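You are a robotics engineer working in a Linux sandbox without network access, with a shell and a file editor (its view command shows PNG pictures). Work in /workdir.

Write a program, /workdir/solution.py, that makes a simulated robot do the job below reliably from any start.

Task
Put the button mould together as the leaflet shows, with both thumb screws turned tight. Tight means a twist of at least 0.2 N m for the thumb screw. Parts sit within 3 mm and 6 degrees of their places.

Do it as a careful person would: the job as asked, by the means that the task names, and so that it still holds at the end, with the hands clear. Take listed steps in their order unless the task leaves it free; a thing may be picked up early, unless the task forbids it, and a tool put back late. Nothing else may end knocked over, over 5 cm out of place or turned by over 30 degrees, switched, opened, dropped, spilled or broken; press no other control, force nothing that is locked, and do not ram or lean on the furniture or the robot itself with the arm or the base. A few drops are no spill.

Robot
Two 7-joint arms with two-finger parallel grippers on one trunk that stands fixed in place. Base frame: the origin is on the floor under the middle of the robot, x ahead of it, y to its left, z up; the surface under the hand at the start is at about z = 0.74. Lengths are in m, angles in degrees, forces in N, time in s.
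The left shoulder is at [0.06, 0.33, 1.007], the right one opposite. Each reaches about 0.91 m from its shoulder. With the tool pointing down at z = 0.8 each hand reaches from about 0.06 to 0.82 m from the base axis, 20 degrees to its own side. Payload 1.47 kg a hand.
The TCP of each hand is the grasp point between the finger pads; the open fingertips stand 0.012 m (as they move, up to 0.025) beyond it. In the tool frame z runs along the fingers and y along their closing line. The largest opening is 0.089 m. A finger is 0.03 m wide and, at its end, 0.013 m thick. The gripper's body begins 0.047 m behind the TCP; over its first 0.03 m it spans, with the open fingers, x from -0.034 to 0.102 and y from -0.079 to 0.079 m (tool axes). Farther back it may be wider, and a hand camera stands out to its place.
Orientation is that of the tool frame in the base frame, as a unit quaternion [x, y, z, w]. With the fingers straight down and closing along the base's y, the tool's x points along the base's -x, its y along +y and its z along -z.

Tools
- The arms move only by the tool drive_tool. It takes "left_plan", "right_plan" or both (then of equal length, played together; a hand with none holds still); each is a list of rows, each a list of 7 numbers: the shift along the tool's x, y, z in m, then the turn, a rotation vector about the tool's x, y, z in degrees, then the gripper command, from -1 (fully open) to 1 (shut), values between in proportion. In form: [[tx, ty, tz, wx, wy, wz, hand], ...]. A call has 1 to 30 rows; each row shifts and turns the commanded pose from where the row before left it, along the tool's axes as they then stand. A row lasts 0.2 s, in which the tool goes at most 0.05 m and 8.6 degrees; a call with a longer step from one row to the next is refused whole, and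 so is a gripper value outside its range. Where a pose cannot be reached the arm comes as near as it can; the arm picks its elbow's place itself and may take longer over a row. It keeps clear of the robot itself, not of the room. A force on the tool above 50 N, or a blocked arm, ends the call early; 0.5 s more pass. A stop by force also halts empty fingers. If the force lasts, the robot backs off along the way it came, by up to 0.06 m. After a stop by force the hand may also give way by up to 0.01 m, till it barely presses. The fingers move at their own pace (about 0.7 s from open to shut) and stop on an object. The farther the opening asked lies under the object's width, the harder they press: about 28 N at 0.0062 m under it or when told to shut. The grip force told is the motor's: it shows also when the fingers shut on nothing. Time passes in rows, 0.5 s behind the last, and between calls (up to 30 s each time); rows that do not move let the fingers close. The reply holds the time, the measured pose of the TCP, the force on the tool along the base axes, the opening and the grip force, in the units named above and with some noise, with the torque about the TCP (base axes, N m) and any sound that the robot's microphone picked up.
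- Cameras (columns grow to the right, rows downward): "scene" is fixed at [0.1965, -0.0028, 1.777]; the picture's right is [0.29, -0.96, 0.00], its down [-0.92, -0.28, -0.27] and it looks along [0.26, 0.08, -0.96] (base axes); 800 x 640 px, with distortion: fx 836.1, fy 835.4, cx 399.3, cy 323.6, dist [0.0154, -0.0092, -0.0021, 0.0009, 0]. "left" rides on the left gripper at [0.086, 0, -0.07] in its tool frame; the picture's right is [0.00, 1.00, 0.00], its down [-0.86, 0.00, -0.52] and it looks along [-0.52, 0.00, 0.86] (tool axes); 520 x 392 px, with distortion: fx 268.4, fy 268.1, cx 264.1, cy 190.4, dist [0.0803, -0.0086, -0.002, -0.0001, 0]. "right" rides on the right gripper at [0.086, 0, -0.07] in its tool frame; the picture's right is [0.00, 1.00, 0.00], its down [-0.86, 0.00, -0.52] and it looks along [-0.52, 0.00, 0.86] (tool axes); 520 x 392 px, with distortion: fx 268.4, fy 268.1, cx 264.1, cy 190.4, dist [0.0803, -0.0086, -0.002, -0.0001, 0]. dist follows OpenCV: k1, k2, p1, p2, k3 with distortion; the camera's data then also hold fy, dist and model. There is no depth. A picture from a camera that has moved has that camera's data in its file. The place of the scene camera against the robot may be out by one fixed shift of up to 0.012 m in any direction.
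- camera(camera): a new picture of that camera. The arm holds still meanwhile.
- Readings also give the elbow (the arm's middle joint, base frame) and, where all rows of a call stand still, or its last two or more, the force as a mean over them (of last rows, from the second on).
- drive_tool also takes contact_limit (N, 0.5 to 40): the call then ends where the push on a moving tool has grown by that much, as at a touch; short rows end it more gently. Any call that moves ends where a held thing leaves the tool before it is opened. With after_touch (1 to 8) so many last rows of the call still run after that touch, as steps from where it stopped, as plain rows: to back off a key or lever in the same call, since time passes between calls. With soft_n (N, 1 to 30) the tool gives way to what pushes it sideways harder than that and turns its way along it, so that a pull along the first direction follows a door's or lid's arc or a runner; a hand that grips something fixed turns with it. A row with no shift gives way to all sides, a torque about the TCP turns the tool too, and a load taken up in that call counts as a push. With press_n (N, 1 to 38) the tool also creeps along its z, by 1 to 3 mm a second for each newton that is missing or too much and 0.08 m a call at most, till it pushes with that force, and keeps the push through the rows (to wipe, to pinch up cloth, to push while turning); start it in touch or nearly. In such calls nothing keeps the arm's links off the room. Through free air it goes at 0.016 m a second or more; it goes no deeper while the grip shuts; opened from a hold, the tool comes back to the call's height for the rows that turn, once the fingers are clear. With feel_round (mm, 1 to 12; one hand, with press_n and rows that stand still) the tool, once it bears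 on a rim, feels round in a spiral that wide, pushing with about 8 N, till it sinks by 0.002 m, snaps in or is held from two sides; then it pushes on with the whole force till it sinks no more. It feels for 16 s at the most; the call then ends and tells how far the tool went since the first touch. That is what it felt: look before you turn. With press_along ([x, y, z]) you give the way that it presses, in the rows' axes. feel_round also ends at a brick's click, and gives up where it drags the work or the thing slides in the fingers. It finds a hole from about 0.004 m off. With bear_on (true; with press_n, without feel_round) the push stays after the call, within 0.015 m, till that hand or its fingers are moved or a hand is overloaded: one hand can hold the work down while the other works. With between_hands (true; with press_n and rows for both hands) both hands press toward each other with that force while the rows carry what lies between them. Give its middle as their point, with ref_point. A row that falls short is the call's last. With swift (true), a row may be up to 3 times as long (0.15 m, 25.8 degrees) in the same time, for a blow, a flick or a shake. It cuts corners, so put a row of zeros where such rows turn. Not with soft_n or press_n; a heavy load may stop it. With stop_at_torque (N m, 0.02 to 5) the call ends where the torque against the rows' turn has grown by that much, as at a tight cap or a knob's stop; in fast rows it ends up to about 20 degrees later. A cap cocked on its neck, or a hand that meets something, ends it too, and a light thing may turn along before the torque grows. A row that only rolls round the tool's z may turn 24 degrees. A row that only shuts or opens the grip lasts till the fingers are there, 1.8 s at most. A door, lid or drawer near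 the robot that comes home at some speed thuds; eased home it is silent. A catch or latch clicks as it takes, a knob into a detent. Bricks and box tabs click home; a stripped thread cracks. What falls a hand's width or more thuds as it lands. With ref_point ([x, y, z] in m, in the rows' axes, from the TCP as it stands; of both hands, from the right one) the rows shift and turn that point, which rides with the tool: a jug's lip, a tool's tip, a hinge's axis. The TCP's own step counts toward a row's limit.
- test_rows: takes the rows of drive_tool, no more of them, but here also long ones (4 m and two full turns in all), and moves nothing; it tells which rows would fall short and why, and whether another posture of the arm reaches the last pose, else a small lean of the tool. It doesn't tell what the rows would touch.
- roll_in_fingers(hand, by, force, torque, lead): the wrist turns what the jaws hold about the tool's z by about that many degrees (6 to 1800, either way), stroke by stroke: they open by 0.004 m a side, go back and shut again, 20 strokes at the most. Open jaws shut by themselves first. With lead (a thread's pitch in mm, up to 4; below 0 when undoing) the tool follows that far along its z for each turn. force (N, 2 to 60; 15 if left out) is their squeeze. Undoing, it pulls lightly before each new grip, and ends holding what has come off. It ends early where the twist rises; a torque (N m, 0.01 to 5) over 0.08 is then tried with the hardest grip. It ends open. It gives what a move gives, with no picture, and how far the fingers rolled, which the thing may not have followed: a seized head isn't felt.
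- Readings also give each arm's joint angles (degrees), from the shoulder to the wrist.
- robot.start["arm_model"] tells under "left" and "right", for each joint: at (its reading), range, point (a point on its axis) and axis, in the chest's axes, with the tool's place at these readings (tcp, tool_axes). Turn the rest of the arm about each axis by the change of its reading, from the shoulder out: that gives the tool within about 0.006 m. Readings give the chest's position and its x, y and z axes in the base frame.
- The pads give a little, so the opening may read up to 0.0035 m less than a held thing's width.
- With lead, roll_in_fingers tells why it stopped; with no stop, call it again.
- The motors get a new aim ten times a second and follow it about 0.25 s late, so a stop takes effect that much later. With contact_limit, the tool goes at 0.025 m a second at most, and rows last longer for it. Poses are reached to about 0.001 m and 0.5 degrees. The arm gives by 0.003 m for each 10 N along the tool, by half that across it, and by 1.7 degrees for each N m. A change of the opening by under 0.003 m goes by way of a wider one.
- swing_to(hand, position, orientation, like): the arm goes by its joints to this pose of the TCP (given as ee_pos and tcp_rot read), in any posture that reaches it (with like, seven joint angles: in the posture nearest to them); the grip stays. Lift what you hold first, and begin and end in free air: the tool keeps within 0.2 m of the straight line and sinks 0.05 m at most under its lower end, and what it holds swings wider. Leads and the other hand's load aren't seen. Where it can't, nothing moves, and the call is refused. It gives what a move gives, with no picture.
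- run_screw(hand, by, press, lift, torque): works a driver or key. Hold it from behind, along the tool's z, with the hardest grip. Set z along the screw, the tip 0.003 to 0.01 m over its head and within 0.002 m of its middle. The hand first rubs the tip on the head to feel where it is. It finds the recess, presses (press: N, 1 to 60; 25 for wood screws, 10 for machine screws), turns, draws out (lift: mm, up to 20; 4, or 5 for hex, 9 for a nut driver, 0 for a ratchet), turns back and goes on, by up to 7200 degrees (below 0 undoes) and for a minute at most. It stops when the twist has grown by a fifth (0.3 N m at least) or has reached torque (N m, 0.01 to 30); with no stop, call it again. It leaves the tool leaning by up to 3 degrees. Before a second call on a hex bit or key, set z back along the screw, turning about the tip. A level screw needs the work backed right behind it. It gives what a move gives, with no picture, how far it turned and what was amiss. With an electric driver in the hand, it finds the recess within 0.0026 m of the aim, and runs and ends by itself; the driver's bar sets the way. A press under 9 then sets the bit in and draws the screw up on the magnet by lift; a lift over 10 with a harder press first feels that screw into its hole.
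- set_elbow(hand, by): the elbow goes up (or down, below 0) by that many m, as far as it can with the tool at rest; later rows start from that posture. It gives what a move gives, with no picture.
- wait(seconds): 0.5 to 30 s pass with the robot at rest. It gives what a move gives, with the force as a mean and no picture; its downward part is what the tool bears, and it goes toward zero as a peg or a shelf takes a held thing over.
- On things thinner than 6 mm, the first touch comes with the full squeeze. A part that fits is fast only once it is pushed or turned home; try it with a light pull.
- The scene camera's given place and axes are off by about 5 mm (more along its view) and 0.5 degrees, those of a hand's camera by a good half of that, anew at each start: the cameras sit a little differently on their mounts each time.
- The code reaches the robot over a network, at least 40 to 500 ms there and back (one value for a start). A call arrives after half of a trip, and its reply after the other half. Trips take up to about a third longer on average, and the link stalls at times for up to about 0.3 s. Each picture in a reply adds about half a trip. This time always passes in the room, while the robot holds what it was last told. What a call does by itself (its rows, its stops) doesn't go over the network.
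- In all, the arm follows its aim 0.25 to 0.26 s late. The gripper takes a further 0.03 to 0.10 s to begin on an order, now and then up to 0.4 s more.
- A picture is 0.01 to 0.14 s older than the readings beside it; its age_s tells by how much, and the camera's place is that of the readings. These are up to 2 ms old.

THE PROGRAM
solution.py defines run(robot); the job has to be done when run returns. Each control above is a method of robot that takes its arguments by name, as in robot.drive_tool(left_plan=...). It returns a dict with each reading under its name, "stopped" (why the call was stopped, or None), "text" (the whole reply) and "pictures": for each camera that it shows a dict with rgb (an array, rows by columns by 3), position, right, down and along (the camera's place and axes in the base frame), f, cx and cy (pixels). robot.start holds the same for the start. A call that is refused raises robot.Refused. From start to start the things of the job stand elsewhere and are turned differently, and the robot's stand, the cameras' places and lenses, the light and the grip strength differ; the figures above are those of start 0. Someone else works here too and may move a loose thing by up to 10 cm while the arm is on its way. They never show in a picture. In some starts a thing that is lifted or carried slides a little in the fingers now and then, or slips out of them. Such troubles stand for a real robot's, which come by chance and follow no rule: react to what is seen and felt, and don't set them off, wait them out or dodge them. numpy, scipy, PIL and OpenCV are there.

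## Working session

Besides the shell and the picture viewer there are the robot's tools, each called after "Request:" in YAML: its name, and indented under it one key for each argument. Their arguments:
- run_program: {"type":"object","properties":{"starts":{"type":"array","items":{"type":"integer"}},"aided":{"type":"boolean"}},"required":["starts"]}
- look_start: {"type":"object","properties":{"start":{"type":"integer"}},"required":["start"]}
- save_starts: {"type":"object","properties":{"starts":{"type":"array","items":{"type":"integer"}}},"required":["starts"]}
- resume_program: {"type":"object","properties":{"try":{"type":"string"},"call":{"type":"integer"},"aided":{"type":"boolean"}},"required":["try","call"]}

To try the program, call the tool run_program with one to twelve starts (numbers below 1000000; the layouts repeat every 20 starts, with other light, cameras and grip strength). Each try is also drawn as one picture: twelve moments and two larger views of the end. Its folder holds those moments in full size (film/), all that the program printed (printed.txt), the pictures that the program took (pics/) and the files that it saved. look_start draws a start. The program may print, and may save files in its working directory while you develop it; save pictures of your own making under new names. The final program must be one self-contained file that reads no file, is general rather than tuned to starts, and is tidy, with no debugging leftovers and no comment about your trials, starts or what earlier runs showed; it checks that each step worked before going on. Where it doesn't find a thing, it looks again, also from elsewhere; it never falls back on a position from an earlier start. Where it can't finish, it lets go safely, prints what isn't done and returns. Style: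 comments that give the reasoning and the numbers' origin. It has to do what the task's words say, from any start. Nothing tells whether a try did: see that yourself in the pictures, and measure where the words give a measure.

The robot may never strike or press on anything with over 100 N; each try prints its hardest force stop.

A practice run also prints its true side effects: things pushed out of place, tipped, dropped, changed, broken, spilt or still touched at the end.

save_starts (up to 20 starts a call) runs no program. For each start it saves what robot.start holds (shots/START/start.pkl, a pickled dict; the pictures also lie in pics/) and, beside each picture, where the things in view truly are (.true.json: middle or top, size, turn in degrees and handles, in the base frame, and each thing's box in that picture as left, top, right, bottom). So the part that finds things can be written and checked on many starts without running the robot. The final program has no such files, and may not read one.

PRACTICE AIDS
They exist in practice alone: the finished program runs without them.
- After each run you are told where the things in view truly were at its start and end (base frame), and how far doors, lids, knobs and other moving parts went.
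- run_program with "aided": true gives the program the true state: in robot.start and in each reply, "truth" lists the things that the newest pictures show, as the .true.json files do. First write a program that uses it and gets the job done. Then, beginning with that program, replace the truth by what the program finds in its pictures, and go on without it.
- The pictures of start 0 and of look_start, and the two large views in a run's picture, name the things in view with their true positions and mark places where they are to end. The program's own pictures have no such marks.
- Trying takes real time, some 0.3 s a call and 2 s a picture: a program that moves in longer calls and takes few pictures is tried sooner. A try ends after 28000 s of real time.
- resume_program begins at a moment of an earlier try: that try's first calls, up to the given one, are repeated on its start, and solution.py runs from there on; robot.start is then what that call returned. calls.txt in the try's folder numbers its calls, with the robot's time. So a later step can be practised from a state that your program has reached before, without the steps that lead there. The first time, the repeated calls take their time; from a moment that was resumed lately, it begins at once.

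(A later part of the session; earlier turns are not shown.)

```bash
cd /workdir; sed -n 1380,1830p solution.py
```

```text
        if found:
            self.rest(self.other(arm))
        return any(self.travel(arm, joints, poses[k]) for _, k, joints in found)

    def rest(self, arm):
        if abs(arm.joints - arm.resting).max() > .02:
            if not self.travel(arm, arm.resting, arm.forward(arm.resting[None])[0][0]):
                raise Trouble(f"the {arm.side} arm has no free way back")
            arm.resting = arm.joints

    def make_room(self):
        """Draws both hands back to their own sides, above all that may stand on the bench."""
        height = BENCH + LEAFLET_HEIGHT + .06
        for arm in self.arms:
            if arm.pose[2, 3] < height - .03:
                arm.rise(height - .02 - arm.pose[2, 3])
                arm.resting = arm.joints
        for arm, spot in ((self.right, (.33, -.42, height)), (self.left, (.3, .3, height))):
            if not self.go_to_any(arm, [shift(spot) @ turn(Z, 180) @ DOWN]):
                raise Trouble(f"the {arm.side} arm cannot be drawn back")
            arm.resting = arm.joints

    def look_down(self, arm, x, y, height):
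        """A picture from straight above a point, or None if the hand cannot get there."""
        for yaws in ((180,), (150, 210), (120, 240, 90, 270, 0)):
            cameras = [shift((x, y, BENCH + height)) @ turn(Z, yaw) @ DOWN @ turn(Z, 90) for yaw in yaws]
            if self.go_to_any(arm, np.array(cameras) @ inverse(arm.camera)):
                return self.look(arm)
        return None


# ---------------------------------------------------------------- taking stock

class Survey(Hands):
    """Fills the room with what the hand cameras show."""

    HEIGHT = .43                # of the camera over the bench: the fingers then clear the leaflet
    taken_at = ()               # where the hand has last reached for a part in this step, if it has

    def views_from(self, spots):
        """Pictures from high above these spots, each by the hand on its side."""
        views = []
        for arm in self.busy_first():
            own = [spot for spot in spots if self.by_nearness(spot)[0] is arm]
            while own:
                own.sort(key=lambda spot: -apart(spot, arm.pose[:3, 3]))
                views.append(self.look_down(arm, *own.pop(), self.HEIGHT))
        return [view for view in views if view]

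    def views_round(self, arm, point, height=.15, yaws=(90, 180, 270)):
        """Close pictures of a point from as many of three sides as the hand can get to."""
        views, above = [], shift((*point[:2], BENCH + height))
        for yaw in yaws:
            poses = [above @ turn(Z, yaw + more) @ DOWN for more in (0, 20, -20, 40, -40)]
            if any(self.go_to_any(arm, [pose]) for pose in poses):
                views.append(self.look(arm))
        return views

    def close_views(self, point):
        """Close pictures of a point from at least two sides, if either hand can take them."""
        for height, arm in product((.16, .22, .33), self.by_nearness(point)):
            if arm.aim < WIDEST:
                arm.fingers(WIDEST)
            if len(views := self.views_round(arm, point, height)) > 1:
                return views
        return []

    def look_closely(self, spot):
        """Takes stock round a spot from near by."""
        if views := self.close_views(spot):
            find_parts(self.room, views, (spot[:2] - .06, spot[:2] + .06), close=True)

    def explore(self):
        """Finds the bench's limits and the base, and calibrates both cameras on it."""
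        room, views = self.room, []
        self.make_room()
        for spots in (product((.38, .64), (.2, -.2)), product((.3, .5, .7), (.3, .03, -.25))):
            views += self.views_from([*spots])
            if find_limits(room, views):
                find_block(room, views, BASE)
                if BASE in room.blocks:
                    break
        else:
            raise Trouble("the bench with the mould's base was not found")
        close = [view for arm in self.busy_first()
                 for view in self.calibrate(arm, [view for view in views if view.arm is arm])]
        room.blocks[BASE], score = fit(close, BASE, room.blocks[BASE], SLIDE_AND_TURN, .002)
        if score < .7:
            raise Trouble("the two cameras do not agree on the base's place")

    def calibrate(self, arm, far):
        """Looks at the base from three sides, which tells the camera's error from the base's place."""
        rough, close = self.room.blocks[BASE], []
        for height, yaws in ((.15, (90, 180, 270)), (.19, (225, 135, 45))):
            close += self.views_round(arm, rough[:3, 3], height, yaws)
            arm.mount = np.zeros(6)
            base, score = fit(close + far, BASE, rough, SLIDE_AND_TURN, .008, calibrate=True)
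            if score > .8 and len(close) > 2:
                self.room.blocks[BASE] = base
                return close
        raise Trouble(f"the {arm.side} camera could not be calibrated on the base")

    def take_stock(self):
        """Finds all loose things afresh, from more places while any is missing."""
        room, views = self.room, []
        y = room.blocks[BASE][1, 3]
        for behind, beside in (((.08, .33), (.34, .09, -.22)), ((.05, .2, .45), (.38, .21, -.06, -.36))):
            views += self.views_from([(room.front + a, y + b) for a, b in product(behind, beside)])
            for block in (RACK, STAND) if room.plate_is_on else (PLATE, RACK, STAND):
                find_block(room, views, block)
            if PLATE in room.blocks and not len(room.rest):
                room.rest = carry(room.blocks[PLATE], REST)
            find_parts(room, views, room.window)
            # Which way a fallen part lies shows only from near by. Most fall where they were taken.
            spots = [part.middle for part in room.loose if not part.stands and part.kind is not SCREW]
            room.loose = [part for part in room.loose if part.stands or part.kind is SCREW]
            for spot in [spot for spot in self.taken_at if all(apart(spot, s) > .03 for s in spots)] + spots:
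                self.look_closely(spot)
            if PLATE in room.blocks and not any(map(room.missing, KINDS)):
                return


# ---------------------------------------------------------------- carrying

class Carrier(Survey):
    """Takes things up and leaves them, by sight and by touch."""

    failures = 0                # how often the present step has failed

    def plan(self, thing, sources, targets, holds, cloud):
        """The two ends of a carry: for the nearer hand if it can; every third attempt prefers the other."""
        for arm in self.by_nearness(sources[0, :3, 3])[::-1 if self.failures % 3 == 2 else 1]:
            if found := plan_carry(self.room, thing, sources, targets, holds, cloud, arm):
                return found
        return None

    def plan_part(self, part, targets, cloud, tilts=SLANTS):
        sources, holds = ((spun(part.pose), standing_holds(part.kind)) if part.stands
                          else (part.pose[None], lying_holds(part.kind, tilts)))
        return self.plan(part.kind, sources, targets, [*holds], cloud)

    def check(self, arm, thing, pose, doubt):
        """A thing's pose as the hand now sees it. It may have been moved since it was found."""
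        view = self.look(arm)
        if thing is PLATE:
            seen, score = fit([view], PLATE, pose, SLIDE_AND_TURN, doubt)
        else:
            part = measure(self.room, [view], Part(thing, pose), doubt)
            seen, score = part.pose, part.score
        # A lying pillar mirrors what it lies on, and may show little more than a third of its edges.
        if score < (.45 if lean_of(pose) < 25 else .3) or apart(seen[:3, 3], pose[:3, 3]) > 2.5 * doubt:
            raise Trouble(f"the {thing.name} is not seen where it was")
        return seen

    def approach(self, thing, reach, fixed=False):
        """Brings the open fingers round a thing, looking twice on the way. Gives its pose.

        A `fixed` thing's place is known better than a picture tells it.
        """
        arm, pose = reach.arm, reach.thing
        arm.fingers(reach.opening)
        self.go(reach)
        top = carry(pose, skin(thing))[:, 2].max()
        tips = carry(reach.low, corners_of(hand_boxes(reach.opening, reach.opening)))[:, 2].min()
        over = shift((top + .008 - tips) * Z)
        pose = pose if fixed else self.check(arm, thing, pose, .004)
        arm.line(over @ pose @ reach.hold)
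        pose = pose if fixed else self.check(arm, thing, pose, .003)
        if apart((pose @ reach.hold)[:3, 3], arm.pose[:3, 3]) > .002:
            arm.line(over @ pose @ reach.hold)
        if arm.line(pose @ reach.hold, .01, contact_limit=8) and (arm.pose - pose @ reach.hold)[2, 3] > .003:
            raise Trouble(f"the fingers met something on their way round the {thing.name}")
        return pose

    def feel_grip(self, arm, thing):
        if not arm.holds(thing):
            raise Trouble(f"the fingers, {arm.opening * 1000:.0f} mm apart, do not hold the {thing.name}")

    def lower(self, thing, reach, goal, depth):
        """Lowers a held thing until it is down, with the tool at the goal. Tells whether it got there.

        On the way it has to enter a hole of that depth, or go over a pillar of that height; where
        it lands on the rim, it feels for the way in. It may have slid down the fingers by as much
        as they hold of it, 38 mm at most, and is then down before the tool is.
        """
        arm = reach.arm
        self.go(reach)
        for radius in (3, 6):
            arm.line(shift((depth + .04) * Z) @ goal)
            self.feel_grip(arm, thing)
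            arm.line(shift(-.002 * Z) @ goal, .01, contact_limit=5)
            touch = arm.pose[2, 3] - goal[2, 3]
            if depth and touch > .004 and arm.holds(thing):
                # 3 N: a harder push turns a slim part in the fingers.
                down = (-arm.pose[2, :3]).tolist()
                arm.drive([np.zeros(6)] * 2, press_n=3, feel_round=radius, press_along=down)
            self.feel_grip(arm, thing)
            # The shallowest hole is 20 mm deep, and on its rim a part stops 18 mm short.
            short = min(touch, arm.pose[2, 3] - goal[2, 3])
            if not depth or short < .016 or touch - short > .015:
                return True
        # A pillar that has slid far stops as if on the rim; but there it would have found the hole.
        return thing is PILLAR and short < thing.length - thing.tips

    def release(self, reach):
        """Opens no wider than the neighbours allow, and draws the fingers off slowly."""
        arm = reach.arm
        arm.fingers(reach.opening)
        arm.load = NOTHING
        arm.rise(.02, .007)
        view = self.look(arm)
        arm.rise(reach.high[2, 3] - arm.pose[2, 3])
        return view

    def move(self, thing, take, leave, depth=0.):
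        """Carries a thing from one reach to the other. Gives a close picture of where it was left."""
        arm, self.taken_at = take.arm, () if thing is PLATE else (take.low[:3, 3],)
        pose = self.approach(thing, take)
        arm.fingers(0)
        self.feel_grip(arm, thing)
        # The fingers centre the thing between them; the rest of the hand's error stays in the hold.
        origin = arm.pose
        error = inverse(pose @ take.hold) @ origin
        hold = take.hold @ shift(error[:3, 3] * (1, 0, 1)) @ turn(Y, np.degrees(error[0, 2]))
        arm.load = carry(inverse(hold), skin(thing)[::20])
        sunk = 0. if thing is PLATE else max(0., round(self.room.floor_at(pose[:3, 3]) - pose[2, 3], 3))
        arm.rise(sunk + .01, .01)
        arm.rise(take.high[2, 3] - arm.pose[2, 3])
        if self.lower(thing, leave, leave.thing @ hold, depth):
            return self.release(leave)
        # It does not sit in the fingers as thought. Put back as it was taken, it can be taken anew.
        short = arm.pose[2, 3] - (leave.thing @ hold)[2, 3]
        arm.rise(leave.high[2, 3] - arm.pose[2, 3], .02)
        self.lower(thing, take, origin, sunk)
        self.release(take)
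        raise Trouble(f"the {thing.name} stopped {short * 1000:.0f} mm short of its seat")

    def let_go(self):
        """Sets down whatever is still held, and brings the hands up empty and open."""
        for arm in self.busy_first():
            if len(arm.load) and arm.opening > .004:
                arm.rise(BENCH + .02 - arm.pose[2, 3], .02, contact_limit=4)
            arm.load = NOTHING
            if arm.pose[2, 3] < SAFE + .03:
                arm.fingers(max(arm.opening + .008, arm.aim) if arm.aim == 0 else arm.aim)
                arm.rise(SAFE + .04 - arm.pose[2, 3], .015)
            arm.fingers(WIDEST)


# ---------------------------------------------------------------- the job

TOLERANCE, TILT_TOLERANCE = .003, 6     # from the task
TIGHT, TWIST = .2, .35                  # N m: what the task calls tight, and what is asked for


def depth_of(thing):
    """How far over its seat a thing is when it first meets the mould."""
    pillars = PILLAR.length + PILLAR.seat
    return {SPRING: pillars, PLATE: pillars - SPRING.length, SCREW: PLATE_SEAT}.get(thing, .02)


class Job(Carrier):
    """The leaflet's steps."""

    def seen_at(self, views, thing, seat):
        """Where in or on its seat these views show a thing, if they do."""
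        if not views:
            raise Trouble("neither hand gets near enough for a close look at the mould")
        freedoms = np.eye(6) if thing is PLATE else np.eye(6)[:3] if len(views) > 1 else np.eye(6)[2:3]
        floor = self.room.floor_at(seat[:3, 3]) + .001
        pose, score = max((fit(views, thing, shift(share * depth_of(thing) * Z) @ seat, freedoms, .004, floor)
                           for share in (0, .33, .67, 1)), key=lambda found: found[1])
        # The cores hide much of the plate.
        return pose if score > (.4 if thing is PLATE else .55) else None

    def is_home(self, pose, seat):
        return (pose is not None and np.linalg.norm((pose - seat)[:3, 3]) < TOLERANCE
                and lean_of(pose) < TILT_TOLERANCE)

    def inspect(self, thing, seat, view=None):
        """Tells whether a thing sits in its seat, and notes it if it is there but not home."""
        pose = self.seen_at([view], thing, seat) if view else None
        if not self.is_home(pose, seat):
            pose = self.seen_at(self.close_views(seat[:3, 3]), thing, seat)
        home = self.is_home(pose, seat)
        if pose is not None and thing is PLATE:
            self.room.blocks[PLATE], self.room.plate_is_on = seat if home else pose, home
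        elif pose is not None:
            (self.room.fitted if home else self.room.loose).append(Part(thing, seat if home else pose))
        return home

    def plan_fit(self, part, seat, cloud):
        """A carry to the seat. A slanting grip may have to let go early, with the part well guided."""
        for early in (0,) if part.stands or part.kind is SCREW else (0, .4 * depth_of(part.kind)):
            if found := self.plan_part(part, spun(shift(early * Z) @ seat), cloud):
                return found
        return None

    def move_aside(self, part, seat, later):
        """Puts a part where one grip will suit both it and its seat, with `later` standing about."""
        kind, cloud = part.kind, self.room.cloud(part)
        # A lying part is stood up if it can stand, and else laid down with its top to the robot.
        ways = [] if kind is SCREW and not part.stands else [(kind, ())]
        if not part.stands:
            ways += [(grip, (180, 135, 225, 90, 270)) for grip in kind.grips()]
        spots = self.room.free_spots(np.vstack([cloud, later]))
        for grip, yaws in ways:
            taken, tilts = Part(grip, part.pose), CROSSWISE if yaws else SLANTS
            if not self.plan_part(taken, part.pose[None], cloud, tilts):
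                continue
            for spot, yaw in product(spots, yaws or [0]):
                moved = Part(kind, lying_pose(kind, shift(spot) @ turn(Z, yaw)) if yaws else shift(spot))
                found = self.plan_part(taken, moved.pose[None] if yaws else spun(moved.pose), cloud, tilts)
                if found and self.plan_fit(moved, seat, later):
                    view = self.move(grip, *found)
                    part.pose = measure(self.room, [view], moved, .006).pose
                    return True
        return False

    def clear_the_way(self):
        """Moves aside a screw that the finished mould would shut in."""
        room = self.room
        seat = room.blocks[BASE] @ shift((*SCREW_HOLES[0], THREAD_ENTRY))
        for screw in [part for part in room.loose if part.kind is SCREW]:
            later = room.cloud(screw, finished=True)
            if not self.plan_fit(screw, seat, later):
                self.move_aside(screw, seat, later)

    def fit_part(self, kind, hole):
        room = self.room
        # A screw is first stood in its hole; it reaches its seat by turning.
        seat = room.blocks[BASE] @ shift((*hole, THREAD_ENTRY if kind is SCREW else kind.seat))
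        if room.missing(kind) and self.inspect(kind, seat):     # it may have dropped into place
            return
        for pose in list(room.blocks.values()):                 # or onto a block
            if room.missing(kind):
                self.look_closely(pose[:3, 3])
        parts = sorted((part for part in room.loose if part.kind is kind),
                       key=lambda part: (part.stands, apart(part.middle, seat[:3, 3])))
        for aside, part in product((False, True), parts):
            if not aside or self.move_aside(part, seat, room.cloud(part)):
                if found := self.plan_fit(part, seat, room.cloud(part)):
                    break
        else:
            raise Trouble(f"no {kind.name} is within reach" if parts else f"no {kind.name} was found")
        take, leave = found
        view = self.move(kind, take, leave, depth_of(kind) - (leave.thing - seat)[2, 3])
        room.loose.remove(part)
        if not self.inspect(kind, seat, view):
            raise Trouble(f"the {kind.name} is not seen in its seat")

    def fit_plate(self):
        room = self.room
        seat = room.blocks[BASE] @ shift(PLATE_SEAT * Z)
        if PLATE not in room.blocks and self.inspect(PLATE, seat):
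            return
        if PLATE not in room.blocks:
            raise Trouble("the stripper plate was not found")
        # The fingertips take the eye 10 mm over the face.
        holds = [(0, shift((.01 + tip_of(PLATE.width)) * Z) @ turn(Z, yaw) @ DOWN) for yaw in (0, 180)]
        found = self.plan(PLATE, room.blocks[PLATE][None], seat[None], holds, room.cloud(PLATE))
        if not found:
            raise Trouble("the stripper plate is not within reach")
        view = self.move(PLATE, *found, depth_of(PLATE))
        del room.blocks[PLATE]
        if not self.inspect(PLATE, seat, view):
            raise Trouble("the stripper plate is not seen in its seat")

    def tighten(self, hole):
        """Turns a screw until the wrist feels the twist asked for."""
        room, seat = self.room, self.room.seat(SCREW, hole)
        screw = min(room.fitted, key=lambda part: apart(part.middle, seat[:3, 3]))
        _, hold = next(standing_holds(SCREW))
        for arm in self.busy_first():
            if reach := best_reach(room, arm, SCREW, spun(screw.pose), hold, room.cloud(screw), arm.joints,
                                   (.007,), .06):
                break
        else:
            raise Trouble("a thumb screw is not within reach")
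        self.approach(SCREW, reach, fixed=True)
        for _ in range(4):      # a call turns about 1000 degrees, and its 8 mm of thread take 2300
            reply = arm.call("roll_in_fingers", hand=arm.side, by=1440, lead=1000 * PITCH, torque=TWIST)
            turns = reply.get("fingers rolled", 0) / 360
            screw.pose[2, 3] = max(seat[2, 3], screw.pose[2, 3] - PITCH * turns)
            if stopped := reply["stopped"]:
                break
        self.release(reach)
        slipped = re.search(r"(\d+\.\d+) N m", stopped or "")
        if not ("rose to the torque" in (stopped or "") or slipped and float(slipped[1]) > 1.25 * TIGHT):
            raise Trouble(f"a thumb screw does not come tight: {stopped or 'it turns on and on'}")
        screw.pose = seat

    def look_over(self):
        """Checks from three sides that the plate and both screws are down in their places."""
        room = self.room
        views = self.close_views(room.blocks[BASE][:3, 3])
        screws = [(SCREW, room.seat(SCREW, hole)) for hole in SCREW_HOLES]
        for thing, seat in ((PLATE, room.blocks[PLATE]), *screws):
            if not self.is_home(self.seen_at(views, thing, seat), seat):
                raise Trouble(f"the {thing.name} is not seen down in its place")

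    def steps(self):
        """What is to be done, in order: (name, method, arguments)."""
        yield "finding the base", self.explore, ()
        yield "freeing the screws", self.clear_the_way, ()
        for kind in KINDS:
            if kind is SCREW:
                yield "fitting the stripper plate", self.fit_plate, ()
            # The far seats come first, while no part stands in front of them.
            for number, hole in enumerate(SEATS[kind][::-1], 1):
                yield f"fitting {kind.name} {number}", self.fit_part, (kind, hole)
        # The second screw presses the plate down further, so the first is then tried again.
        second, first = SCREW_HOLES
        yield "tightening screw 1", self.tighten, (first,)
        yield "tightening screw 2", self.tighten, (second,)
        yield "trying screw 1 again", self.tighten, (first,)
        yield "the final check", self.look_over, ()

    def assemble(self):
        """Works through the steps, trying each up to seven times. Gives those that are not done."""
        todo, stale = [*self.steps()], False
        while todo and self.failures < 7:
            name, step, arguments = todo[0]
            try:
                if self.failures:
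                    self.let_go()
                if stale and step != self.explore:
                    self.take_stock()
                step(*arguments)
                todo, self.failures, stale = todo[1:], 0, step == self.explore
                self.left.tried, self.right.tried, self.taken_at = [], [], ()
            except (Trouble, self.robot.Refused) as trouble:
                print(f"While {name}: {trouble}.")
                self.failures, stale = self.failures + 1, True
        return [name for name, _, _ in todo]


def run(robot):
    job = Job(robot)
    undone = job.assemble()
    try:
        job.let_go()
        for arm in job.busy_first():
            job.rest(arm)
    except (Trouble, robot.Refused) as trouble:
        print(f"While drawing the hands back: {trouble}.")
    if undone:
        print(f"Not done: {', '.join(undone)}.")
    else:
        print("The mould is assembled and both screws are tight.")
```

Request:
run_program:
  starts: [110,111,112,113,114,115,116,117,118,119]

```text
start 110: the program ran to its end; ended at 915 s after 383 calls; force stops 0; side effects: none; picture: runs/020_start110/film.png
truly, at the start (base frame, m): guide pillar middle [0.552, 0.314, 0.778], turned 112.0 degrees; copper core middle [0.799, 0.271, 0.773], turned 43.0 degrees; die spring middle [0.742, 0.419, 0.751], turned 18.0 degrees; guide pillar middle [0.569, 0.27, 0.778], turned 112.0 degrees; copper core middle [0.443, 0.392, 0.773], turned 62.0 degrees; die spring middle [0.774, 0.219, 0.751], turned 37.0 degrees; guide pillar middle [0.586, 0.226, 0.778], turned 112.0 degrees; copper core middle [0.626, 0.423, 0.773], turned 115.0 degrees; die spring middle [0.681, 0.413, 0.751], turned -6.0 degrees; guide pillar middle [0.604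, 0.183, 0.778], turned 112.0 degrees; copper core middle [0.487, 0.207, 0.773], turned 152.0 degrees; die spring middle [0.445, 0.286, 0.751], turned -138.0 degrees; brass locating pin middle [0.667, 0.041, 0.771], turned 91.0 degrees; stripper plate middle [0.662, -0.291, 0.777], turned -60.0 degrees; thumb screw middle [0.737, 0.112, 0.75], turned -167.0 degrees; thumb screw middle [0.433, 0.101, 0.75], turned -16.0 degrees
truly, at the end (base frame, m): guide pillar middle [0.5, -0.076, 0.798], turned 60.0 degrees; copper core middle [0.564, -0.041, 0.793], turned -1.0 degrees; die spring middle [0.5, -0.075, 0.791], turned 3.0 degrees; guide pillar middle [0.5, 0.056, 0.798], turned 90.0 degrees; copper core middle [0.516, 0.021, 0.793], turned 77.0 degrees; guide pillar middle [0.58, -0.076, 0.798], turned 90.0 degrees; copper core middle [0.516, -0.04, 0.793], turned 55.0 degrees; die spring middle [0.5, 0.056, 0.791], turned 9.0 degrees; guide pillar middle [0.58, 0.056, 0.798], turned 88.0 degrees; copper core middle [0.564, 0.021, 0.793], turned 137.0 degrees; die spring middle [0.58, -0.076, 0.791], turned -124.0 degrees; brass locating pin middle [0.496, -0.01, 0.791], turned 35.0 degrees; stripper plate middle [0.54, -0.009, 0.824], turned -90.0 degrees; thumb screw middle [0.54, -0.076, 0.812], turned -127.0 degrees; thumb screw middle [0.54, 0.056, 0.812], turned 120.0 degrees
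The mould is assembled and both screws are tight.

start 111: the program ran to its end; ended at 1205 s after 451 calls; force stops 0; side effects: none; picture: runs/020_start111/film.png
truly, at the start (base frame, m): guide pillar middle [0.322, 0.33, 0.778], turned 90.0 degrees; copper core middle [0.326, 0.131, 0.773], turned 179.0 degrees; die spring middle [0.392, 0.393, 0.751], turned -7.0 degrees; guide pillar middle [0.322, 0.283, 0.778], turned 90.0 degrees; copper core middle [0.413, 0.131, 0.773], turned 119.0 degrees; die spring middle [0.272, 0.166, 0.751], turned -178.0 degrees; guide pillar middle [0.322, 0.236, 0.778], turned 90.0 degrees; copper core middle [0.329, 0.395, 0.773], turned -129.0 degrees; die spring middle [0.479, 0.253, 0.751], turned -70.0 degrees; guide pillar middle [0.322, 0.189, 0.778], turned 90.0 degrees; copper core middle [0.254, 0.307, 0.773], turned -118.0 degrees; die spring middle [0.395, -0.153, 0.751], turned 44.0 degrees; brass locating pin middle [0.51, -0.036, 0.771], turned 112.0 degrees; stripper plate middle [0.318, -0.286, 0.777], turned -66.0 degrees; thumb screw middle [0.557, 0.295, 0.75], turned -151.0 degrees; thumb screw middle [0.51, -0.28, 0.75], turned -64.0 degrees
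truly, at the end (base frame, m): guide pillar middle [0.3, -0.076, 0.798], turned 15.0 degrees; copper core middle [0.364, 0.021, 0.793], turned 165.0 degrees; die spring middle [0.3, 0.056, 0.791], turned 8.0 degrees; guide pillar middle [0.3, 0.056, 0.798], turned 45.0 degrees; copper core middle [0.364, -0.041, 0.793], turned 104.0 degrees; die spring middle [0.379, 0.056, 0.791], turned -133.0 degrees; guide pillar middle [0.38, -0.076, 0.798], turned 60.0 degrees; copper core middle [0.316, -0.041, 0.793], turned 172.0 degrees; die spring middle [0.3, -0.076, 0.791], turned -162.0 degrees; guide pillar middle [0.38, 0.056, 0.798], turned 15.0 degrees; copper core middle [0.316, 0.021, 0.793], turned -148.0 degrees; die spring middle [0.38, -0.077, 0.791], turned 89.0 degrees; brass locating pin middle [0.296, -0.01, 0.791], turned 120.0 degrees; stripper plate middle [0.34, -0.01, 0.824], turned -90.0 degrees; thumb screw middle [0.34, 0.056, 0.812], turned 72.0 degrees; thumb screw middle [0.34, -0.076, 0.812], turned 15.0 degrees
While fitting spring 3: the spring is not seen where it was.
While fitting spring 4: no spring is within reach.
The mould is assembled and both screws are tight.

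start 112: the program ran to its end; ended at 948 s after 402 calls; force stops 0; side effects: none; picture: runs/020_start112/film.png
truly, at the start (base frame, m): guide pillar middle [0.422, 0.38, 0.778], turned 90.0 degrees; copper core middle [0.49, 0.178, 0.773], turned 5.0 degrees; die spring middle [0.531, 0.228, 0.751], turned 83.0 degrees; guide pillar middle [0.422, 0.333, 0.778], turned 90.0 degrees; copper core middle [0.571, 0.374, 0.773], turned -68.0 degrees; die spring middle [0.329, 0.092, 0.751], turned 32.0 degrees; guide pillar middle [0.422, 0.286, 0.778], turned 90.0 degrees; copper core middle [0.568, 0.461, 0.773], turned -72.0 degrees; die spring middle [0.388, 0.172, 0.751], turned -72.0 degrees; guide pillar middle [0.422, 0.239, 0.778], turned 90.0 degrees; copper core middle [0.338, -0.072, 0.773], turned 111.0 degrees; die spring middle [0.358, 0.238, 0.751], turned -151.0 degrees; brass locating pin middle [0.596, 0.018, 0.771], turned 83.0 degrees; stripper plate middle [0.507, -0.202, 0.777], turned -124.0 degrees; thumb screw middle [0.586, 0.102, 0.75], turned -49.0 degrees; thumb screw middle [0.581, 0.171, 0.75], turned 88.0 degrees
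truly, at the end (base frame, m): guide pillar middle [0.4, -0.026, 0.798], turned 32.0 degrees; copper core middle [0.464, 0.072, 0.793], turned -10.0 degrees; guide pillar middle [0.4, 0.106, 0.798], turned 60.0 degrees; copper core middle [0.416, 0.071, 0.793], turned -112.0 degrees; guide pillar middle [0.48, -0.026, 0.798], turned 76.0 degrees; copper core middle [0.416, 0.009, 0.793], turned 153.0 degrees; guide pillar middle [0.48, 0.106, 0.798], turned 59.0 degrees; copper core middle [0.464, 0.009, 0.793], turned 112.0 degrees; die spring middle [0.4, 0.107, 0.791], turned 134.0 degrees; brass locating pin middle [0.396, 0.04, 0.791], turned 76.0 degrees; stripper plate middle [0.439, 0.041, 0.824], turned -90.0 degrees; thumb screw middle [0.44, -0.026, 0.812], turned -42.0 degrees; thumb screw middle [0.44, 0.106, 0.812], turned 54.0 degrees; tip cushion middle [0.4, -0.535, 0.747], turned 90.0 degrees; parts block middle [0.45, 0.31, 0.749], turned -90.0 degrees; centring ring middle [0.405, -0.65, 0.746], turned -60.0 degrees
The mould is assembled and both screws are tight.

start 113: the program ran to its end; ended at 894 s after 357 calls; force stops 0; side effects: none; picture: runs/020_start113/film.png
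truly, at the start (base frame, m): guide pillar middle [0.401, 0.274, 0.778], turned 92.0 degrees; copper core middle [0.557, 0.262, 0.773], turned -98.0 degrees; die spring middle [0.33, 0.229, 0.751], turned -104.0 degrees; guide pillar middle [0.403, 0.227, 0.778], turned 92.0 degrees; copper core middle [0.637, 0.241, 0.773], turned 168.0 degrees; die spring middle [0.538, 0.167, 0.751], turned -108.0 degrees; guide pillar middle [0.404, 0.18, 0.778], turned 92.0 degrees; copper core middle [0.615, 0.345, 0.773], turned 114.0 degrees; die spring middle [0.681, 0.326, 0.751], turned 56.0 degrees; guide pillar middle [0.405, 0.133, 0.778], turned 92.0 degrees; copper core middle [0.56, 0.374, 0.773], turned -21.0 degrees; die spring middle [0.41, 0.385, 0.751], turned -156.0 degrees; brass locating pin middle [0.578, 0.021, 0.771], turned 100.0 degrees; stripper plate middle [0.544, -0.28, 0.777], turned -100.0 degrees; thumb screw middle [0.32, 0.122, 0.749], turned 156.0 degrees; thumb screw middle [0.335, -0.074, 0.75], turned -2.0 degrees
truly, at the end (base frame, m): guide pillar middle [0.4, -0.076, 0.798], turned 44.0 degrees; copper core middle [0.464, 0.022, 0.793], turned -128.0 degrees; guide pillar middle [0.4, 0.056, 0.798], turned 60.0 degrees; copper core middle [0.464, -0.041, 0.793], turned 138.0 degrees; guide pillar middle [0.48, -0.076, 0.798], turned 76.0 degrees; copper core middle [0.416, 0.021, 0.793], turned 69.0 degrees; guide pillar middle [0.48, 0.056, 0.798], turned 75.0 degrees; copper core middle [0.416, -0.041, 0.793], turned -81.0 degrees; brass locating pin middle [0.396, -0.01, 0.791], turned 45.0 degrees; stripper plate middle [0.44, -0.01, 0.824], turned -90.0 degrees; thumb screw middle [0.44, 0.056, 0.812], turned 70.0 degrees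; thumb screw middle [0.44, -0.076, 0.812], turned 167.0 degrees; parts block middle [0.431, 0.205, 0.749], turned -88.0 degrees; tip cushion middle [0.4, -0.585, 0.747], turned 90.0 degrees; empty jug shell middle [0.574, -0.602, 0.84], turned -70.0 degrees; plate rest middle [0.544, -0.28, 0.747], turned -100.0 degrees
The mould is assembled and both screws are tight.

start 114: the program ran to its end; ended at 1031 s after 418 calls; force stops 0; side effects: none; picture: runs/020_start114/film.png
truly, at the start (base frame, m): guide pillar middle [0.372, 0.33, 0.778], turned 90.0 degrees; copper core middle [0.495, 0.334, 0.773], turned 27.0 degrees; die spring middle [0.483, 0.21, 0.751], turned -94.0 degrees; guide pillar middle [0.372, 0.283, 0.778], turned 90.0 degrees; copper core middle [0.509, 0.155, 0.773], turned 93.0 degrees; die spring middle [0.667, 0.382, 0.751], turned 112.0 degrees; guide pillar middle [0.372, 0.236, 0.778], turned 90.0 degrees; copper core middle [0.413, 0.428, 0.773], turned 110.0 degrees; die spring middle [0.547, 0.254, 0.751], turned 143.0 degrees; guide pillar middle [0.372, 0.189, 0.778], turned 90.0 degrees; copper core middle [0.515, 0.42, 0.773], turned -34.0 degrees; die spring middle [0.309, 0.231, 0.751], turned -84.0 degrees; brass locating pin middle [0.522, -0.034, 0.771], turned 85.0 degrees; stripper plate middle [0.459, -0.291, 0.777], turned -55.0 degrees; thumb screw middle [0.387, -0.145, 0.75], turned 91.0 degrees; thumb screw middle [0.378, 0.123, 0.75], turned -93.0 degrees
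truly, at the end (base frame, m): guide pillar middle [0.35, -0.076, 0.798], turned 31.0 degrees; copper core middle [0.414, -0.041, 0.793], turned -17.0 degrees; die spring middle [0.431, 0.057, 0.791], turned -64.0 degrees; guide pillar middle [0.35, 0.056, 0.798], turned 45.0 degrees; copper core middle [0.414, 0.02, 0.793], turned 78.0 degrees; die spring middle [0.349, -0.076, 0.791], turned 7.0 degrees; guide pillar middle [0.43, -0.076, 0.798], turned 60.0 degrees; copper core middle [0.366, 0.021, 0.793], turned 35.0 degrees; guide pillar middle [0.43, 0.056, 0.798], turned 31.0 degrees; copper core middle [0.366, -0.041, 0.793], turned -94.0 degrees; brass locating pin middle [0.346, -0.01, 0.791], turned 120.0 degrees; stripper plate middle [0.39, -0.01, 0.824], turned -90.0 degrees; thumb screw middle [0.39, -0.076, 0.812], turned 21.0 degrees; thumb screw middle [0.39, 0.056, 0.812], turned 38.0 degrees; parts block middle [0.401, 0.261, 0.749], turned -91.0 degrees; empty jug shell middle [0.523, -0.602, 0.84], turned -70.0 degrees
The mould is assembled and both screws are tight.

start 115: the program ran to its end; ended at 971 s after 400 calls; force stops 0; side effects: none; picture: runs/020_start115/film.png
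truly, at the start (base frame, m): guide pillar middle [0.508, 0.359, 0.778], turned 104.0 degrees; copper core middle [0.648, 0.131, 0.773], turned -1.0 degrees; die spring middle [0.803, 0.341, 0.751], turned 45.0 degrees; guide pillar middle [0.519, 0.313, 0.778], turned 104.0 degrees; copper core middle [0.676, 0.379, 0.773], turned -42.0 degrees; die spring middle [0.441, 0.276, 0.751], turned -141.0 degrees; guide pillar middle [0.53, 0.268, 0.778], turned 104.0 degrees; copper core middle [0.734, 0.144, 0.773], turned -59.0 degrees; die spring middle [0.498, 0.145, 0.751], turned -111.0 degrees; guide pillar middle [0.541, 0.222, 0.778], turned 104.0 degrees; copper core middle [0.751, 0.074, 0.773], turned 125.0 degrees; die spring middle [0.707, -0.104, 0.751], turned 40.0 degrees; brass locating pin middle [0.678, 0.005, 0.771], turned 96.0 degrees; stripper plate middle [0.528, -0.285, 0.777], turned -109.0 degrees; thumb screw middle [0.681, -0.218, 0.75], turned -175.0 degrees; thumb screw middle [0.556, -0.15, 0.75], turned -105.0 degrees
truly, at the end (base frame, m): guide pillar middle [0.5, -0.076, 0.798], turned 58.0 degrees; copper core middle [0.564, 0.022, 0.793], turned -17.0 degrees; die spring middle [0.501, -0.076, 0.791], turned 91.0 degrees; guide pillar middle [0.5, 0.056, 0.798], turned 75.0 degrees; copper core middle [0.516, -0.04, 0.793], turned -102.0 degrees; die spring middle [0.5, 0.057, 0.791], turned -171.0 degrees; guide pillar middle [0.58, -0.076, 0.798], turned 91.0 degrees; copper core middle [0.516, 0.022, 0.793], turned -76.0 degrees; guide pillar middle [0.58, 0.056, 0.798], turned 105.0 degrees; copper core middle [0.564, -0.041, 0.793], turned 109.0 degrees; die spring middle [0.58, -0.076, 0.791], turned 70.0 degrees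; brass locating pin middle [0.496, -0.01, 0.791], turned -30.0 degrees; stripper plate middle [0.54, -0.009, 0.824], turned -90.0 degrees; thumb screw middle [0.54, 0.056, 0.812], turned -8.0 degrees; thumb screw middle [0.54, -0.076, 0.812], turned -44.0 degrees; plate rest middle [0.528, -0.285, 0.747], turned -109.0 degrees
The mould is assembled and both screws are tight.

start 116: the program ran to its end; ended at 974 s after 377 calls; force stops 0; side effects: none; picture: runs/020_start116/film.png
truly, at the start (base frame, m): guide pillar middle [0.359, 0.324, 0.778], turned 92.0 degrees; copper core middle [0.37, 0.425, 0.773], turned 154.0 degrees; die spring middle [0.281, 0.207, 0.751], turned -70.0 degrees; guide pillar middle [0.361, 0.277, 0.778], turned 92.0 degrees; copper core middle [0.634, 0.38, 0.773], turned 63.0 degrees; die spring middle [0.474, 0.22, 0.751], turned 12.0 degrees; guide pillar middle [0.363, 0.23, 0.778], turned 92.0 degrees; copper core middle [0.286, 0.274, 0.773], turned 74.0 degrees; die spring middle [0.647, 0.317, 0.751], turned 16.0 degrees; guide pillar middle [0.365, 0.183, 0.778], turned 92.0 degrees; copper core middle [0.609, 0.068, 0.773], turned 111.0 degrees; die spring middle [0.567, 0.341, 0.751], turned -154.0 degrees; brass locating pin middle [0.53, -0.036, 0.771], turned 91.0 degrees; stripper plate middle [0.518, -0.289, 0.777], turned -119.0 degrees; thumb screw middle [0.52, 0.108, 0.75], turned 110.0 degrees; thumb screw middle [0.582, -0.045, 0.75], turned -106.0 degrees
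truly, at the end (base frame, m): guide pillar middle [0.35, -0.076, 0.798], turned 46.0 degrees; copper core middle [0.366, 0.021, 0.793], turned 80.0 degrees; die spring middle [0.43, -0.076, 0.791], turned -100.0 degrees; guide pillar middle [0.35, 0.056, 0.798], turned 60.0 degrees; copper core middle [0.366, -0.041, 0.793], turned -12.0 degrees; die spring middle [0.43, 0.056, 0.791], turned 43.0 degrees; guide pillar middle [0.43, -0.076, 0.798], turned 75.0 degrees; copper core middle [0.414, -0.041, 0.793], turned 45.0 degrees; die spring middle [0.35, -0.076, 0.791], turned -46.0 degrees; guide pillar middle [0.43, 0.056, 0.798], turned 31.0 degrees; copper core middle [0.414, 0.021, 0.793], turned 96.0 degrees; brass locating pin middle [0.346, -0.01, 0.791], turned 101.0 degrees; stripper plate middle [0.39, -0.01, 0.824], turned -90.0 degrees; thumb screw middle [0.39, 0.056, 0.812], turned 25.0 degrees; thumb screw middle [0.39, -0.076, 0.812], turned -114.0 degrees; parts block middle [0.39, 0.255, 0.749], turned -88.0 degrees
The mould is assembled and both screws are tight.

start 117: the program ran to its end; ended at 1246 s after 524 calls; force stops 0; side effects: none; picture: runs/020_start117/film.png
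truly, at the start (base frame, m): guide pillar middle [0.368, 0.364, 0.778], turned 77.0 degrees; copper core middle [0.645, 0.393, 0.773], turned -98.0 degrees; die spring middle [0.255, 0.408, 0.751], turned -107.0 degrees; guide pillar middle [0.357, 0.318, 0.778], turned 77.0 degrees; copper core middle [0.567, 0.308, 0.773], turned 171.0 degrees; die spring middle [0.412, 0.424, 0.751], turned -94.0 degrees; guide pillar middle [0.346, 0.272, 0.778], turned 77.0 degrees; copper core middle [0.461, 0.147, 0.773], turned -163.0 degrees; die spring middle [0.489, 0.309, 0.751], turned 15.0 degrees; guide pillar middle [0.336, 0.227, 0.778], turned 77.0 degrees; copper core middle [0.484, 0.223, 0.773], turned 91.0 degrees; die spring middle [0.245, 0.081, 0.751], turned 161.0 degrees; brass locating pin middle [0.487, -0.045, 0.771], turned 85.0 degrees; stripper plate middle [0.427, -0.277, 0.777], turned -56.0 degrees; thumb screw middle [0.26, 0.247, 0.75], turned -9.0 degrees; thumb screw middle [0.259, 0.144, 0.75], turned -88.0 degrees
truly, at the end (base frame, m): guide pillar middle [0.3, -0.076, 0.798], turned -2.0 degrees; copper core middle [0.316, -0.041, 0.793], turned -172.0 degrees; guide pillar middle [0.3, 0.056, 0.798], turned 31.0 degrees; copper core middle [0.316, 0.021, 0.793], turned 125.0 degrees; die spring middle [0.3, -0.076, 0.791], turned -155.0 degrees; guide pillar middle [0.38, -0.076, 0.798], turned 43.0 degrees; copper core middle [0.364, 0.021, 0.793], turned -178.0 degrees; die spring middle [0.379, -0.075, 0.791], turned -16.0 degrees; guide pillar middle [0.38, 0.056, 0.798], turned 0.0 degrees; copper core middle [0.364, -0.041, 0.793], turned 60.0 degrees; brass locating pin middle [0.296, -0.01, 0.791], turned 120.0 degrees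; stripper plate middle [0.34, -0.01, 0.824], turned -90.0 degrees; thumb screw middle [0.34, -0.076, 0.812], turned 69.0 degrees; thumb screw middle [0.34, 0.056, 0.812], turned 19.0 degrees; empty jug shell middle [0.473, -0.602, 0.84], turned -70.0 degrees; parts block middle [0.377, 0.287, 0.749], turned -103.0 degrees
While fitting spring 1: the spring is not seen where it was.
While fitting spring 1: the spring is not seen where it was.
While fitting spring 1: the spring is not seen where it was.
While fitting spring 1: the spring is not seen where it was.
The mould is assembled and both screws are tight.

start 118: the program ran to its end; ended at 928 s after 400 calls; force stops 0; side effects: none; picture: runs/020_start118/film.png
truly, at the start (base frame, m): guide pillar middle [0.431, 0.349, 0.778], turned 92.0 degrees; copper core middle [0.646, 0.191, 0.773], turned -28.0 degrees; die spring middle [0.636, 0.119, 0.751], turned -4.0 degrees; guide pillar middle [0.432, 0.302, 0.778], turned 92.0 degrees; copper core middle [0.682, 0.308, 0.773], turned -34.0 degrees; die spring middle [0.493, 0.136, 0.751], turned 17.0 degrees; guide pillar middle [0.434, 0.255, 0.778], turned 92.0 degrees; copper core middle [0.57, 0.408, 0.773], turned 106.0 degrees; die spring middle [0.618, 0.033, 0.751], turned -170.0 degrees; guide pillar middle [0.435, 0.208, 0.778], turned 92.0 degrees; copper core middle [0.445, 0.127, 0.773], turned 98.0 degrees; die spring middle [0.591, 0.325, 0.751], turned 8.0 degrees; brass locating pin middle [0.568, 0.021, 0.771], turned 90.0 degrees; stripper plate middle [0.491, -0.315, 0.777], turned -96.0 degrees; thumb screw middle [0.358, 0.203, 0.749], turned 153.0 degrees; thumb screw middle [0.641, -0.062, 0.75],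 turned 148.0 degrees
truly, at the end (base frame, m): guide pillar middle [0.4, -0.076, 0.798], turned 31.0 degrees; copper core middle [0.464, -0.041, 0.793], turned -58.0 degrees; die spring middle [0.4, 0.056, 0.791], turned -33.0 degrees; guide pillar middle [0.4, 0.056, 0.798], turned 58.0 degrees; copper core middle [0.416, 0.021, 0.793], turned -64.0 degrees; die spring middle [0.479, 0.056, 0.791], turned -15.0 degrees; guide pillar middle [0.48, -0.076, 0.798], turned 58.0 degrees; copper core middle [0.416, -0.041, 0.793], turned 46.0 degrees; guide pillar middle [0.48, 0.056, 0.798], turned 56.0 degrees; copper core middle [0.464, 0.022, 0.793], turned 82.0 degrees; brass locating pin middle [0.396, -0.009, 0.791], turned 105.0 degrees; stripper plate middle [0.44, -0.01, 0.824], turned -90.0 degrees; thumb screw middle [0.44, 0.056, 0.812], turned 100.0 degrees; thumb screw middle [0.44, -0.076, 0.812], turned -17.0 degrees; parts block middle [0.46, 0.28, 0.749], turned -88.0 degrees; tip cushion middle [0.4, -0.585, 0.747], turned 90.0 degrees
The mould is assembled and both screws are tight.

start 119: the program ran to its end; ended at 1248 s after 553 calls; force stops 0; side effects: none; picture: runs/020_start119/film.png
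truly, at the start (base frame, m): guide pillar middle [0.422, 0.33, 0.778], turned 90.0 degrees; copper core middle [0.56, 0.312, 0.773], turned -88.0 degrees; die spring middle [0.35, 0.399, 0.751], turned -146.0 degrees; guide pillar middle [0.422, 0.283, 0.778], turned 90.0 degrees; copper core middle [0.77, 0.191, 0.773], turned -160.0 degrees; die spring middle [0.639, 0.048, 0.751], turned -75.0 degrees; guide pillar middle [0.422, 0.236, 0.778], turned 90.0 degrees; copper core middle [0.337, 0.186, 0.773], turned 75.0 degrees; die spring middle [0.433, 0.125, 0.751], turned -65.0 degrees; guide pillar middle [0.422, 0.189, 0.778], turned 90.0 degrees; copper core middle [0.621, 0.131, 0.773], turned 173.0 degrees; die spring middle [0.649, -0.103, 0.751], turned -90.0 degrees; brass locating pin middle [0.574, -0.007, 0.771], turned 85.0 degrees; stripper plate middle [0.507, -0.234, 0.777], turned -99.0 degrees; thumb screw middle [0.639, -0.158, 0.75], turned 62.0 degrees; thumb screw middle [0.635, 0.258, 0.75], turned -120.0 degrees
truly, at the end (base frame, m): guide pillar middle [0.4, -0.076, 0.798], turned 30.0 degrees; copper core middle [0.416, 0.021, 0.793], turned -134.0 degrees; copper core middle [0.416, -0.041, 0.793], turned 94.0 degrees; guide pillar middle [0.48, -0.076, 0.798], turned 75.0 degrees; copper core middle [0.464, -0.041, 0.793], turned 45.0 degrees; copper core middle [0.464, 0.021, 0.793], turned 158.0 degrees; die spring middle [0.48, -0.075, 0.791], turned -117.0 degrees; brass locating pin middle [0.396, -0.01, 0.791], turned 120.0 degrees; stripper plate middle [0.44, -0.011, 0.824], turned -90.0 degrees; thumb screw middle [0.44, -0.076, 0.812], turned 68.0 degrees; tip cushion middle [0.4, -0.585, 0.747], turned 90.0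 degrees; empty jug shell middle [0.573, -0.602, 0.84], turned -70.0 degrees; plate rest middle [0.507, -0.234, 0.747], turned -99.0 degrees; centring ring middle [0.405, -0.7, 0.746], turned -60.0 degrees
While freeing the screws: stopped in row 5 (right hand): the held thing left the tool; the commanded pose is now the measured one.
While fitting spring 1: the spring is not seen where it was.
While fitting spring 2: stopped in row 1 (right hand): the held thing left the tool; the commanded pose is now the measured one.
The mould is assembled and both screws are tight.
```

View /workdir/runs/020_start119/film.png

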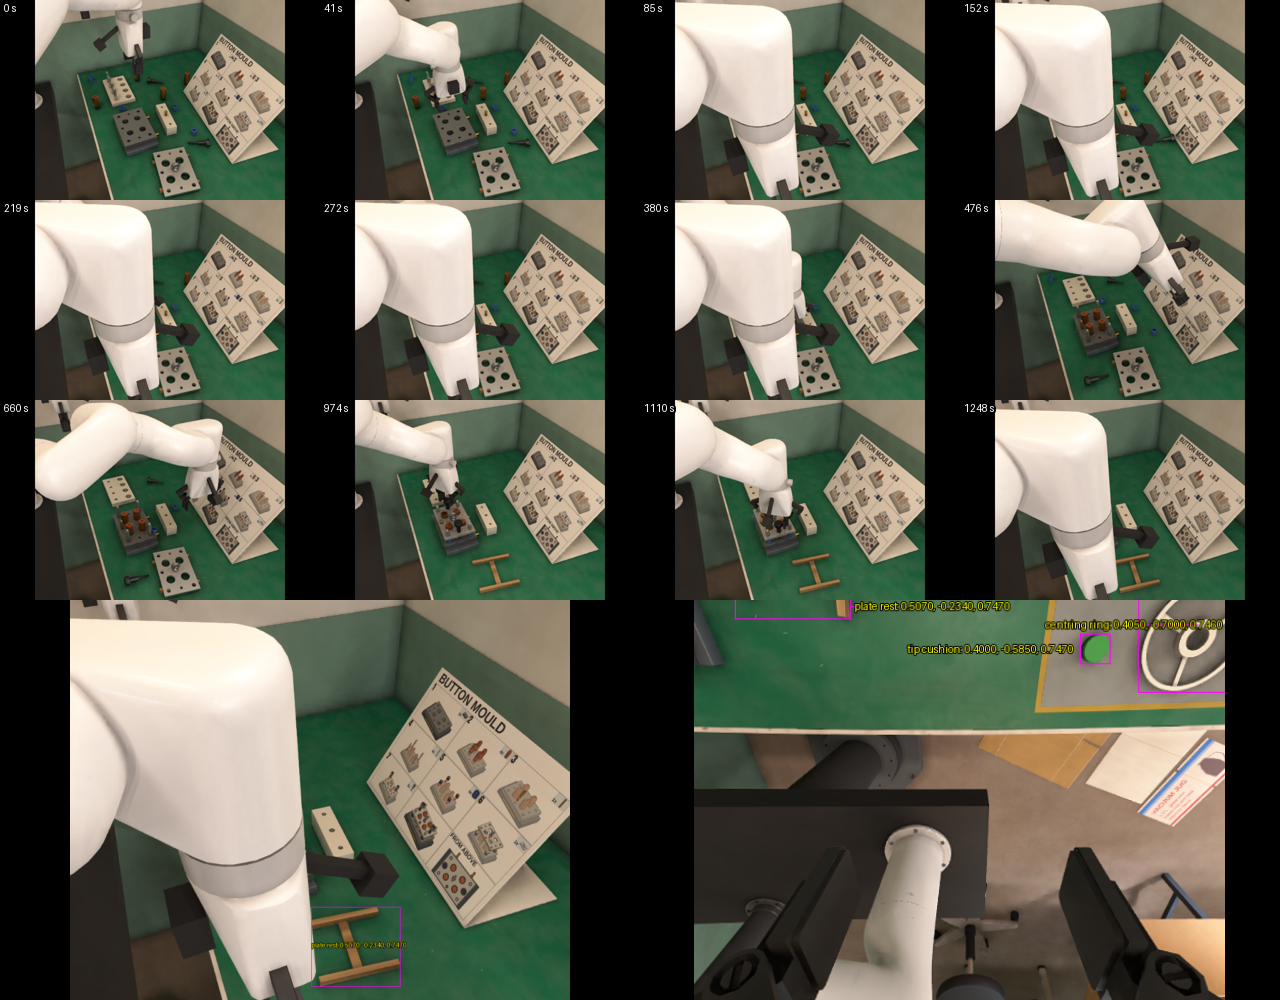

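View /workdir/runs/020_start117/film.png

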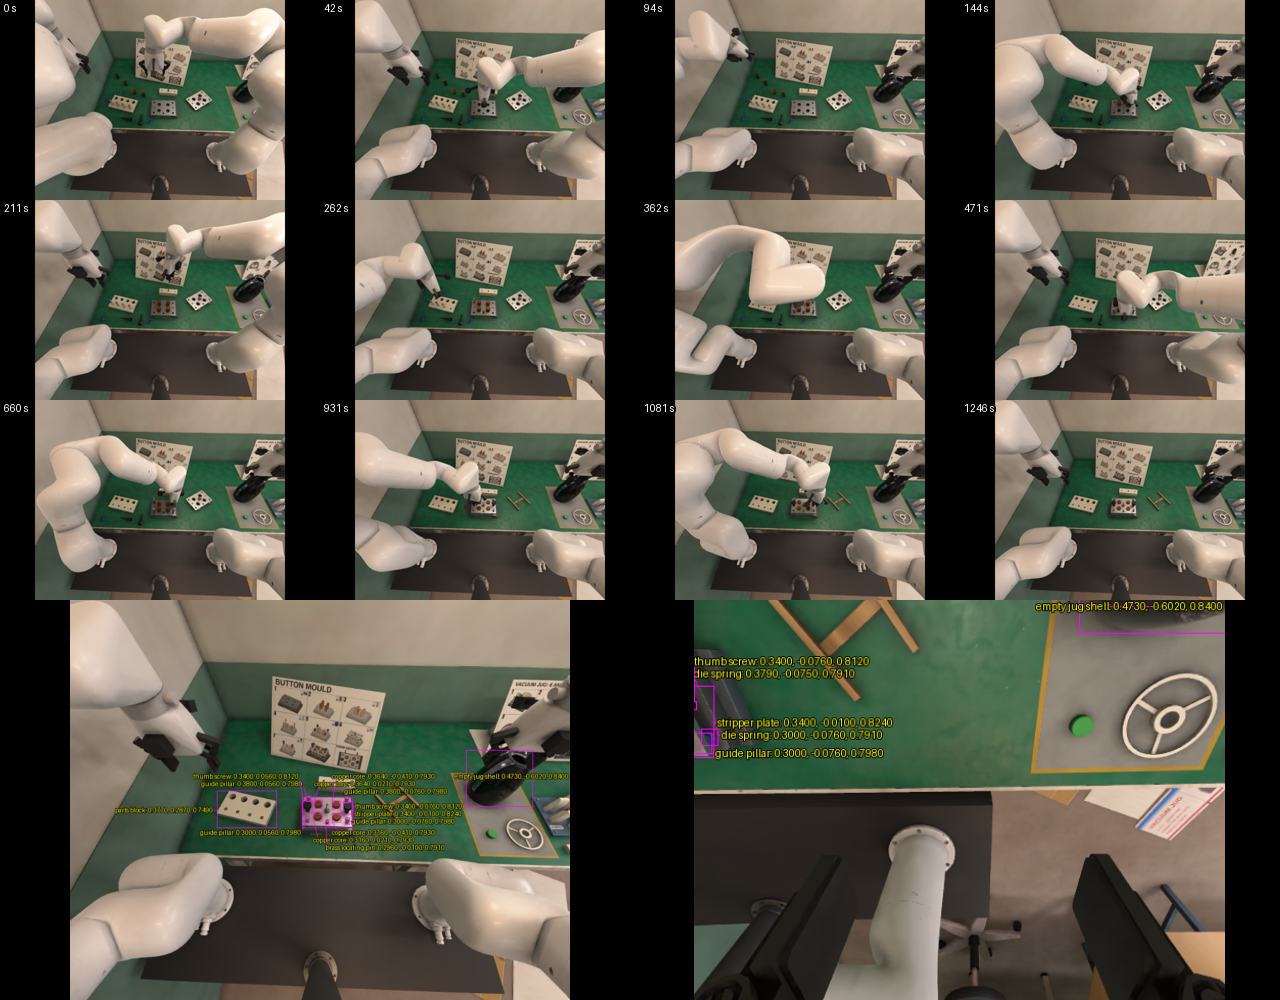

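```bash
cd /workdir; ls runs/020_start119 runs/020_start119/film; ls runs/020_start119/pics | tail -12; ls runs/020_start117/pics | wc -l; tail -30 runs/020_start119/calls.txt
```

```text
runs/020_start119:
calls.txt
film
film.png
pics
printed.txt
solution.py

runs/020_start119/film:
00_0s.png
01_41s.png
02_85s.png
03_152s.png
04_219s.png
05_272s.png
06_380s.png
07_476s.png
08_660s.png
09_974s.png
10_1110s.png
11_1248s.png
571_right.json
571_right.png
584_right.json
584_right.png
593_right.json
593_right.png
597_right.json
597_right.png
600_right.json
600_right.png
602_right.json
602_right.png
270
524 1046.3 s drive_tool
525 1047.5 s swing_to
526 1048.6 s drive_tool
527 1050.1 s drive_tool
528 1110.4 s roll_in_fingers
529 1171.2 s roll_in_fingers
530 1204.4 s roll_in_fingers
531 1205.2 s drive_tool
532 1206.4 s drive_tool
533 1206.5 s camera
534 1207.7 s drive_tool
535 1208.9 s drive_tool
536 1210.4 s swing_to
537 1211.6 s drive_tool
538 1213.0 s drive_tool
539 1224.8 s roll_in_fingers
540 1225.5 s drive_tool
541 1226.7 s drive_tool
542 1226.8 s camera
543 1228.1 s drive_tool
544 1229.2 s drive_tool
545 1232.1 s swing_to
546 1232.2 s camera
547 1234.8 s swing_to
548 1234.9 s camera
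549 1237.6 s swing_to
550 1237.6 s camera
551 1243.7 s drive_tool
552 1244.9 s drive_tool
553 1247.5 s swing_to
```

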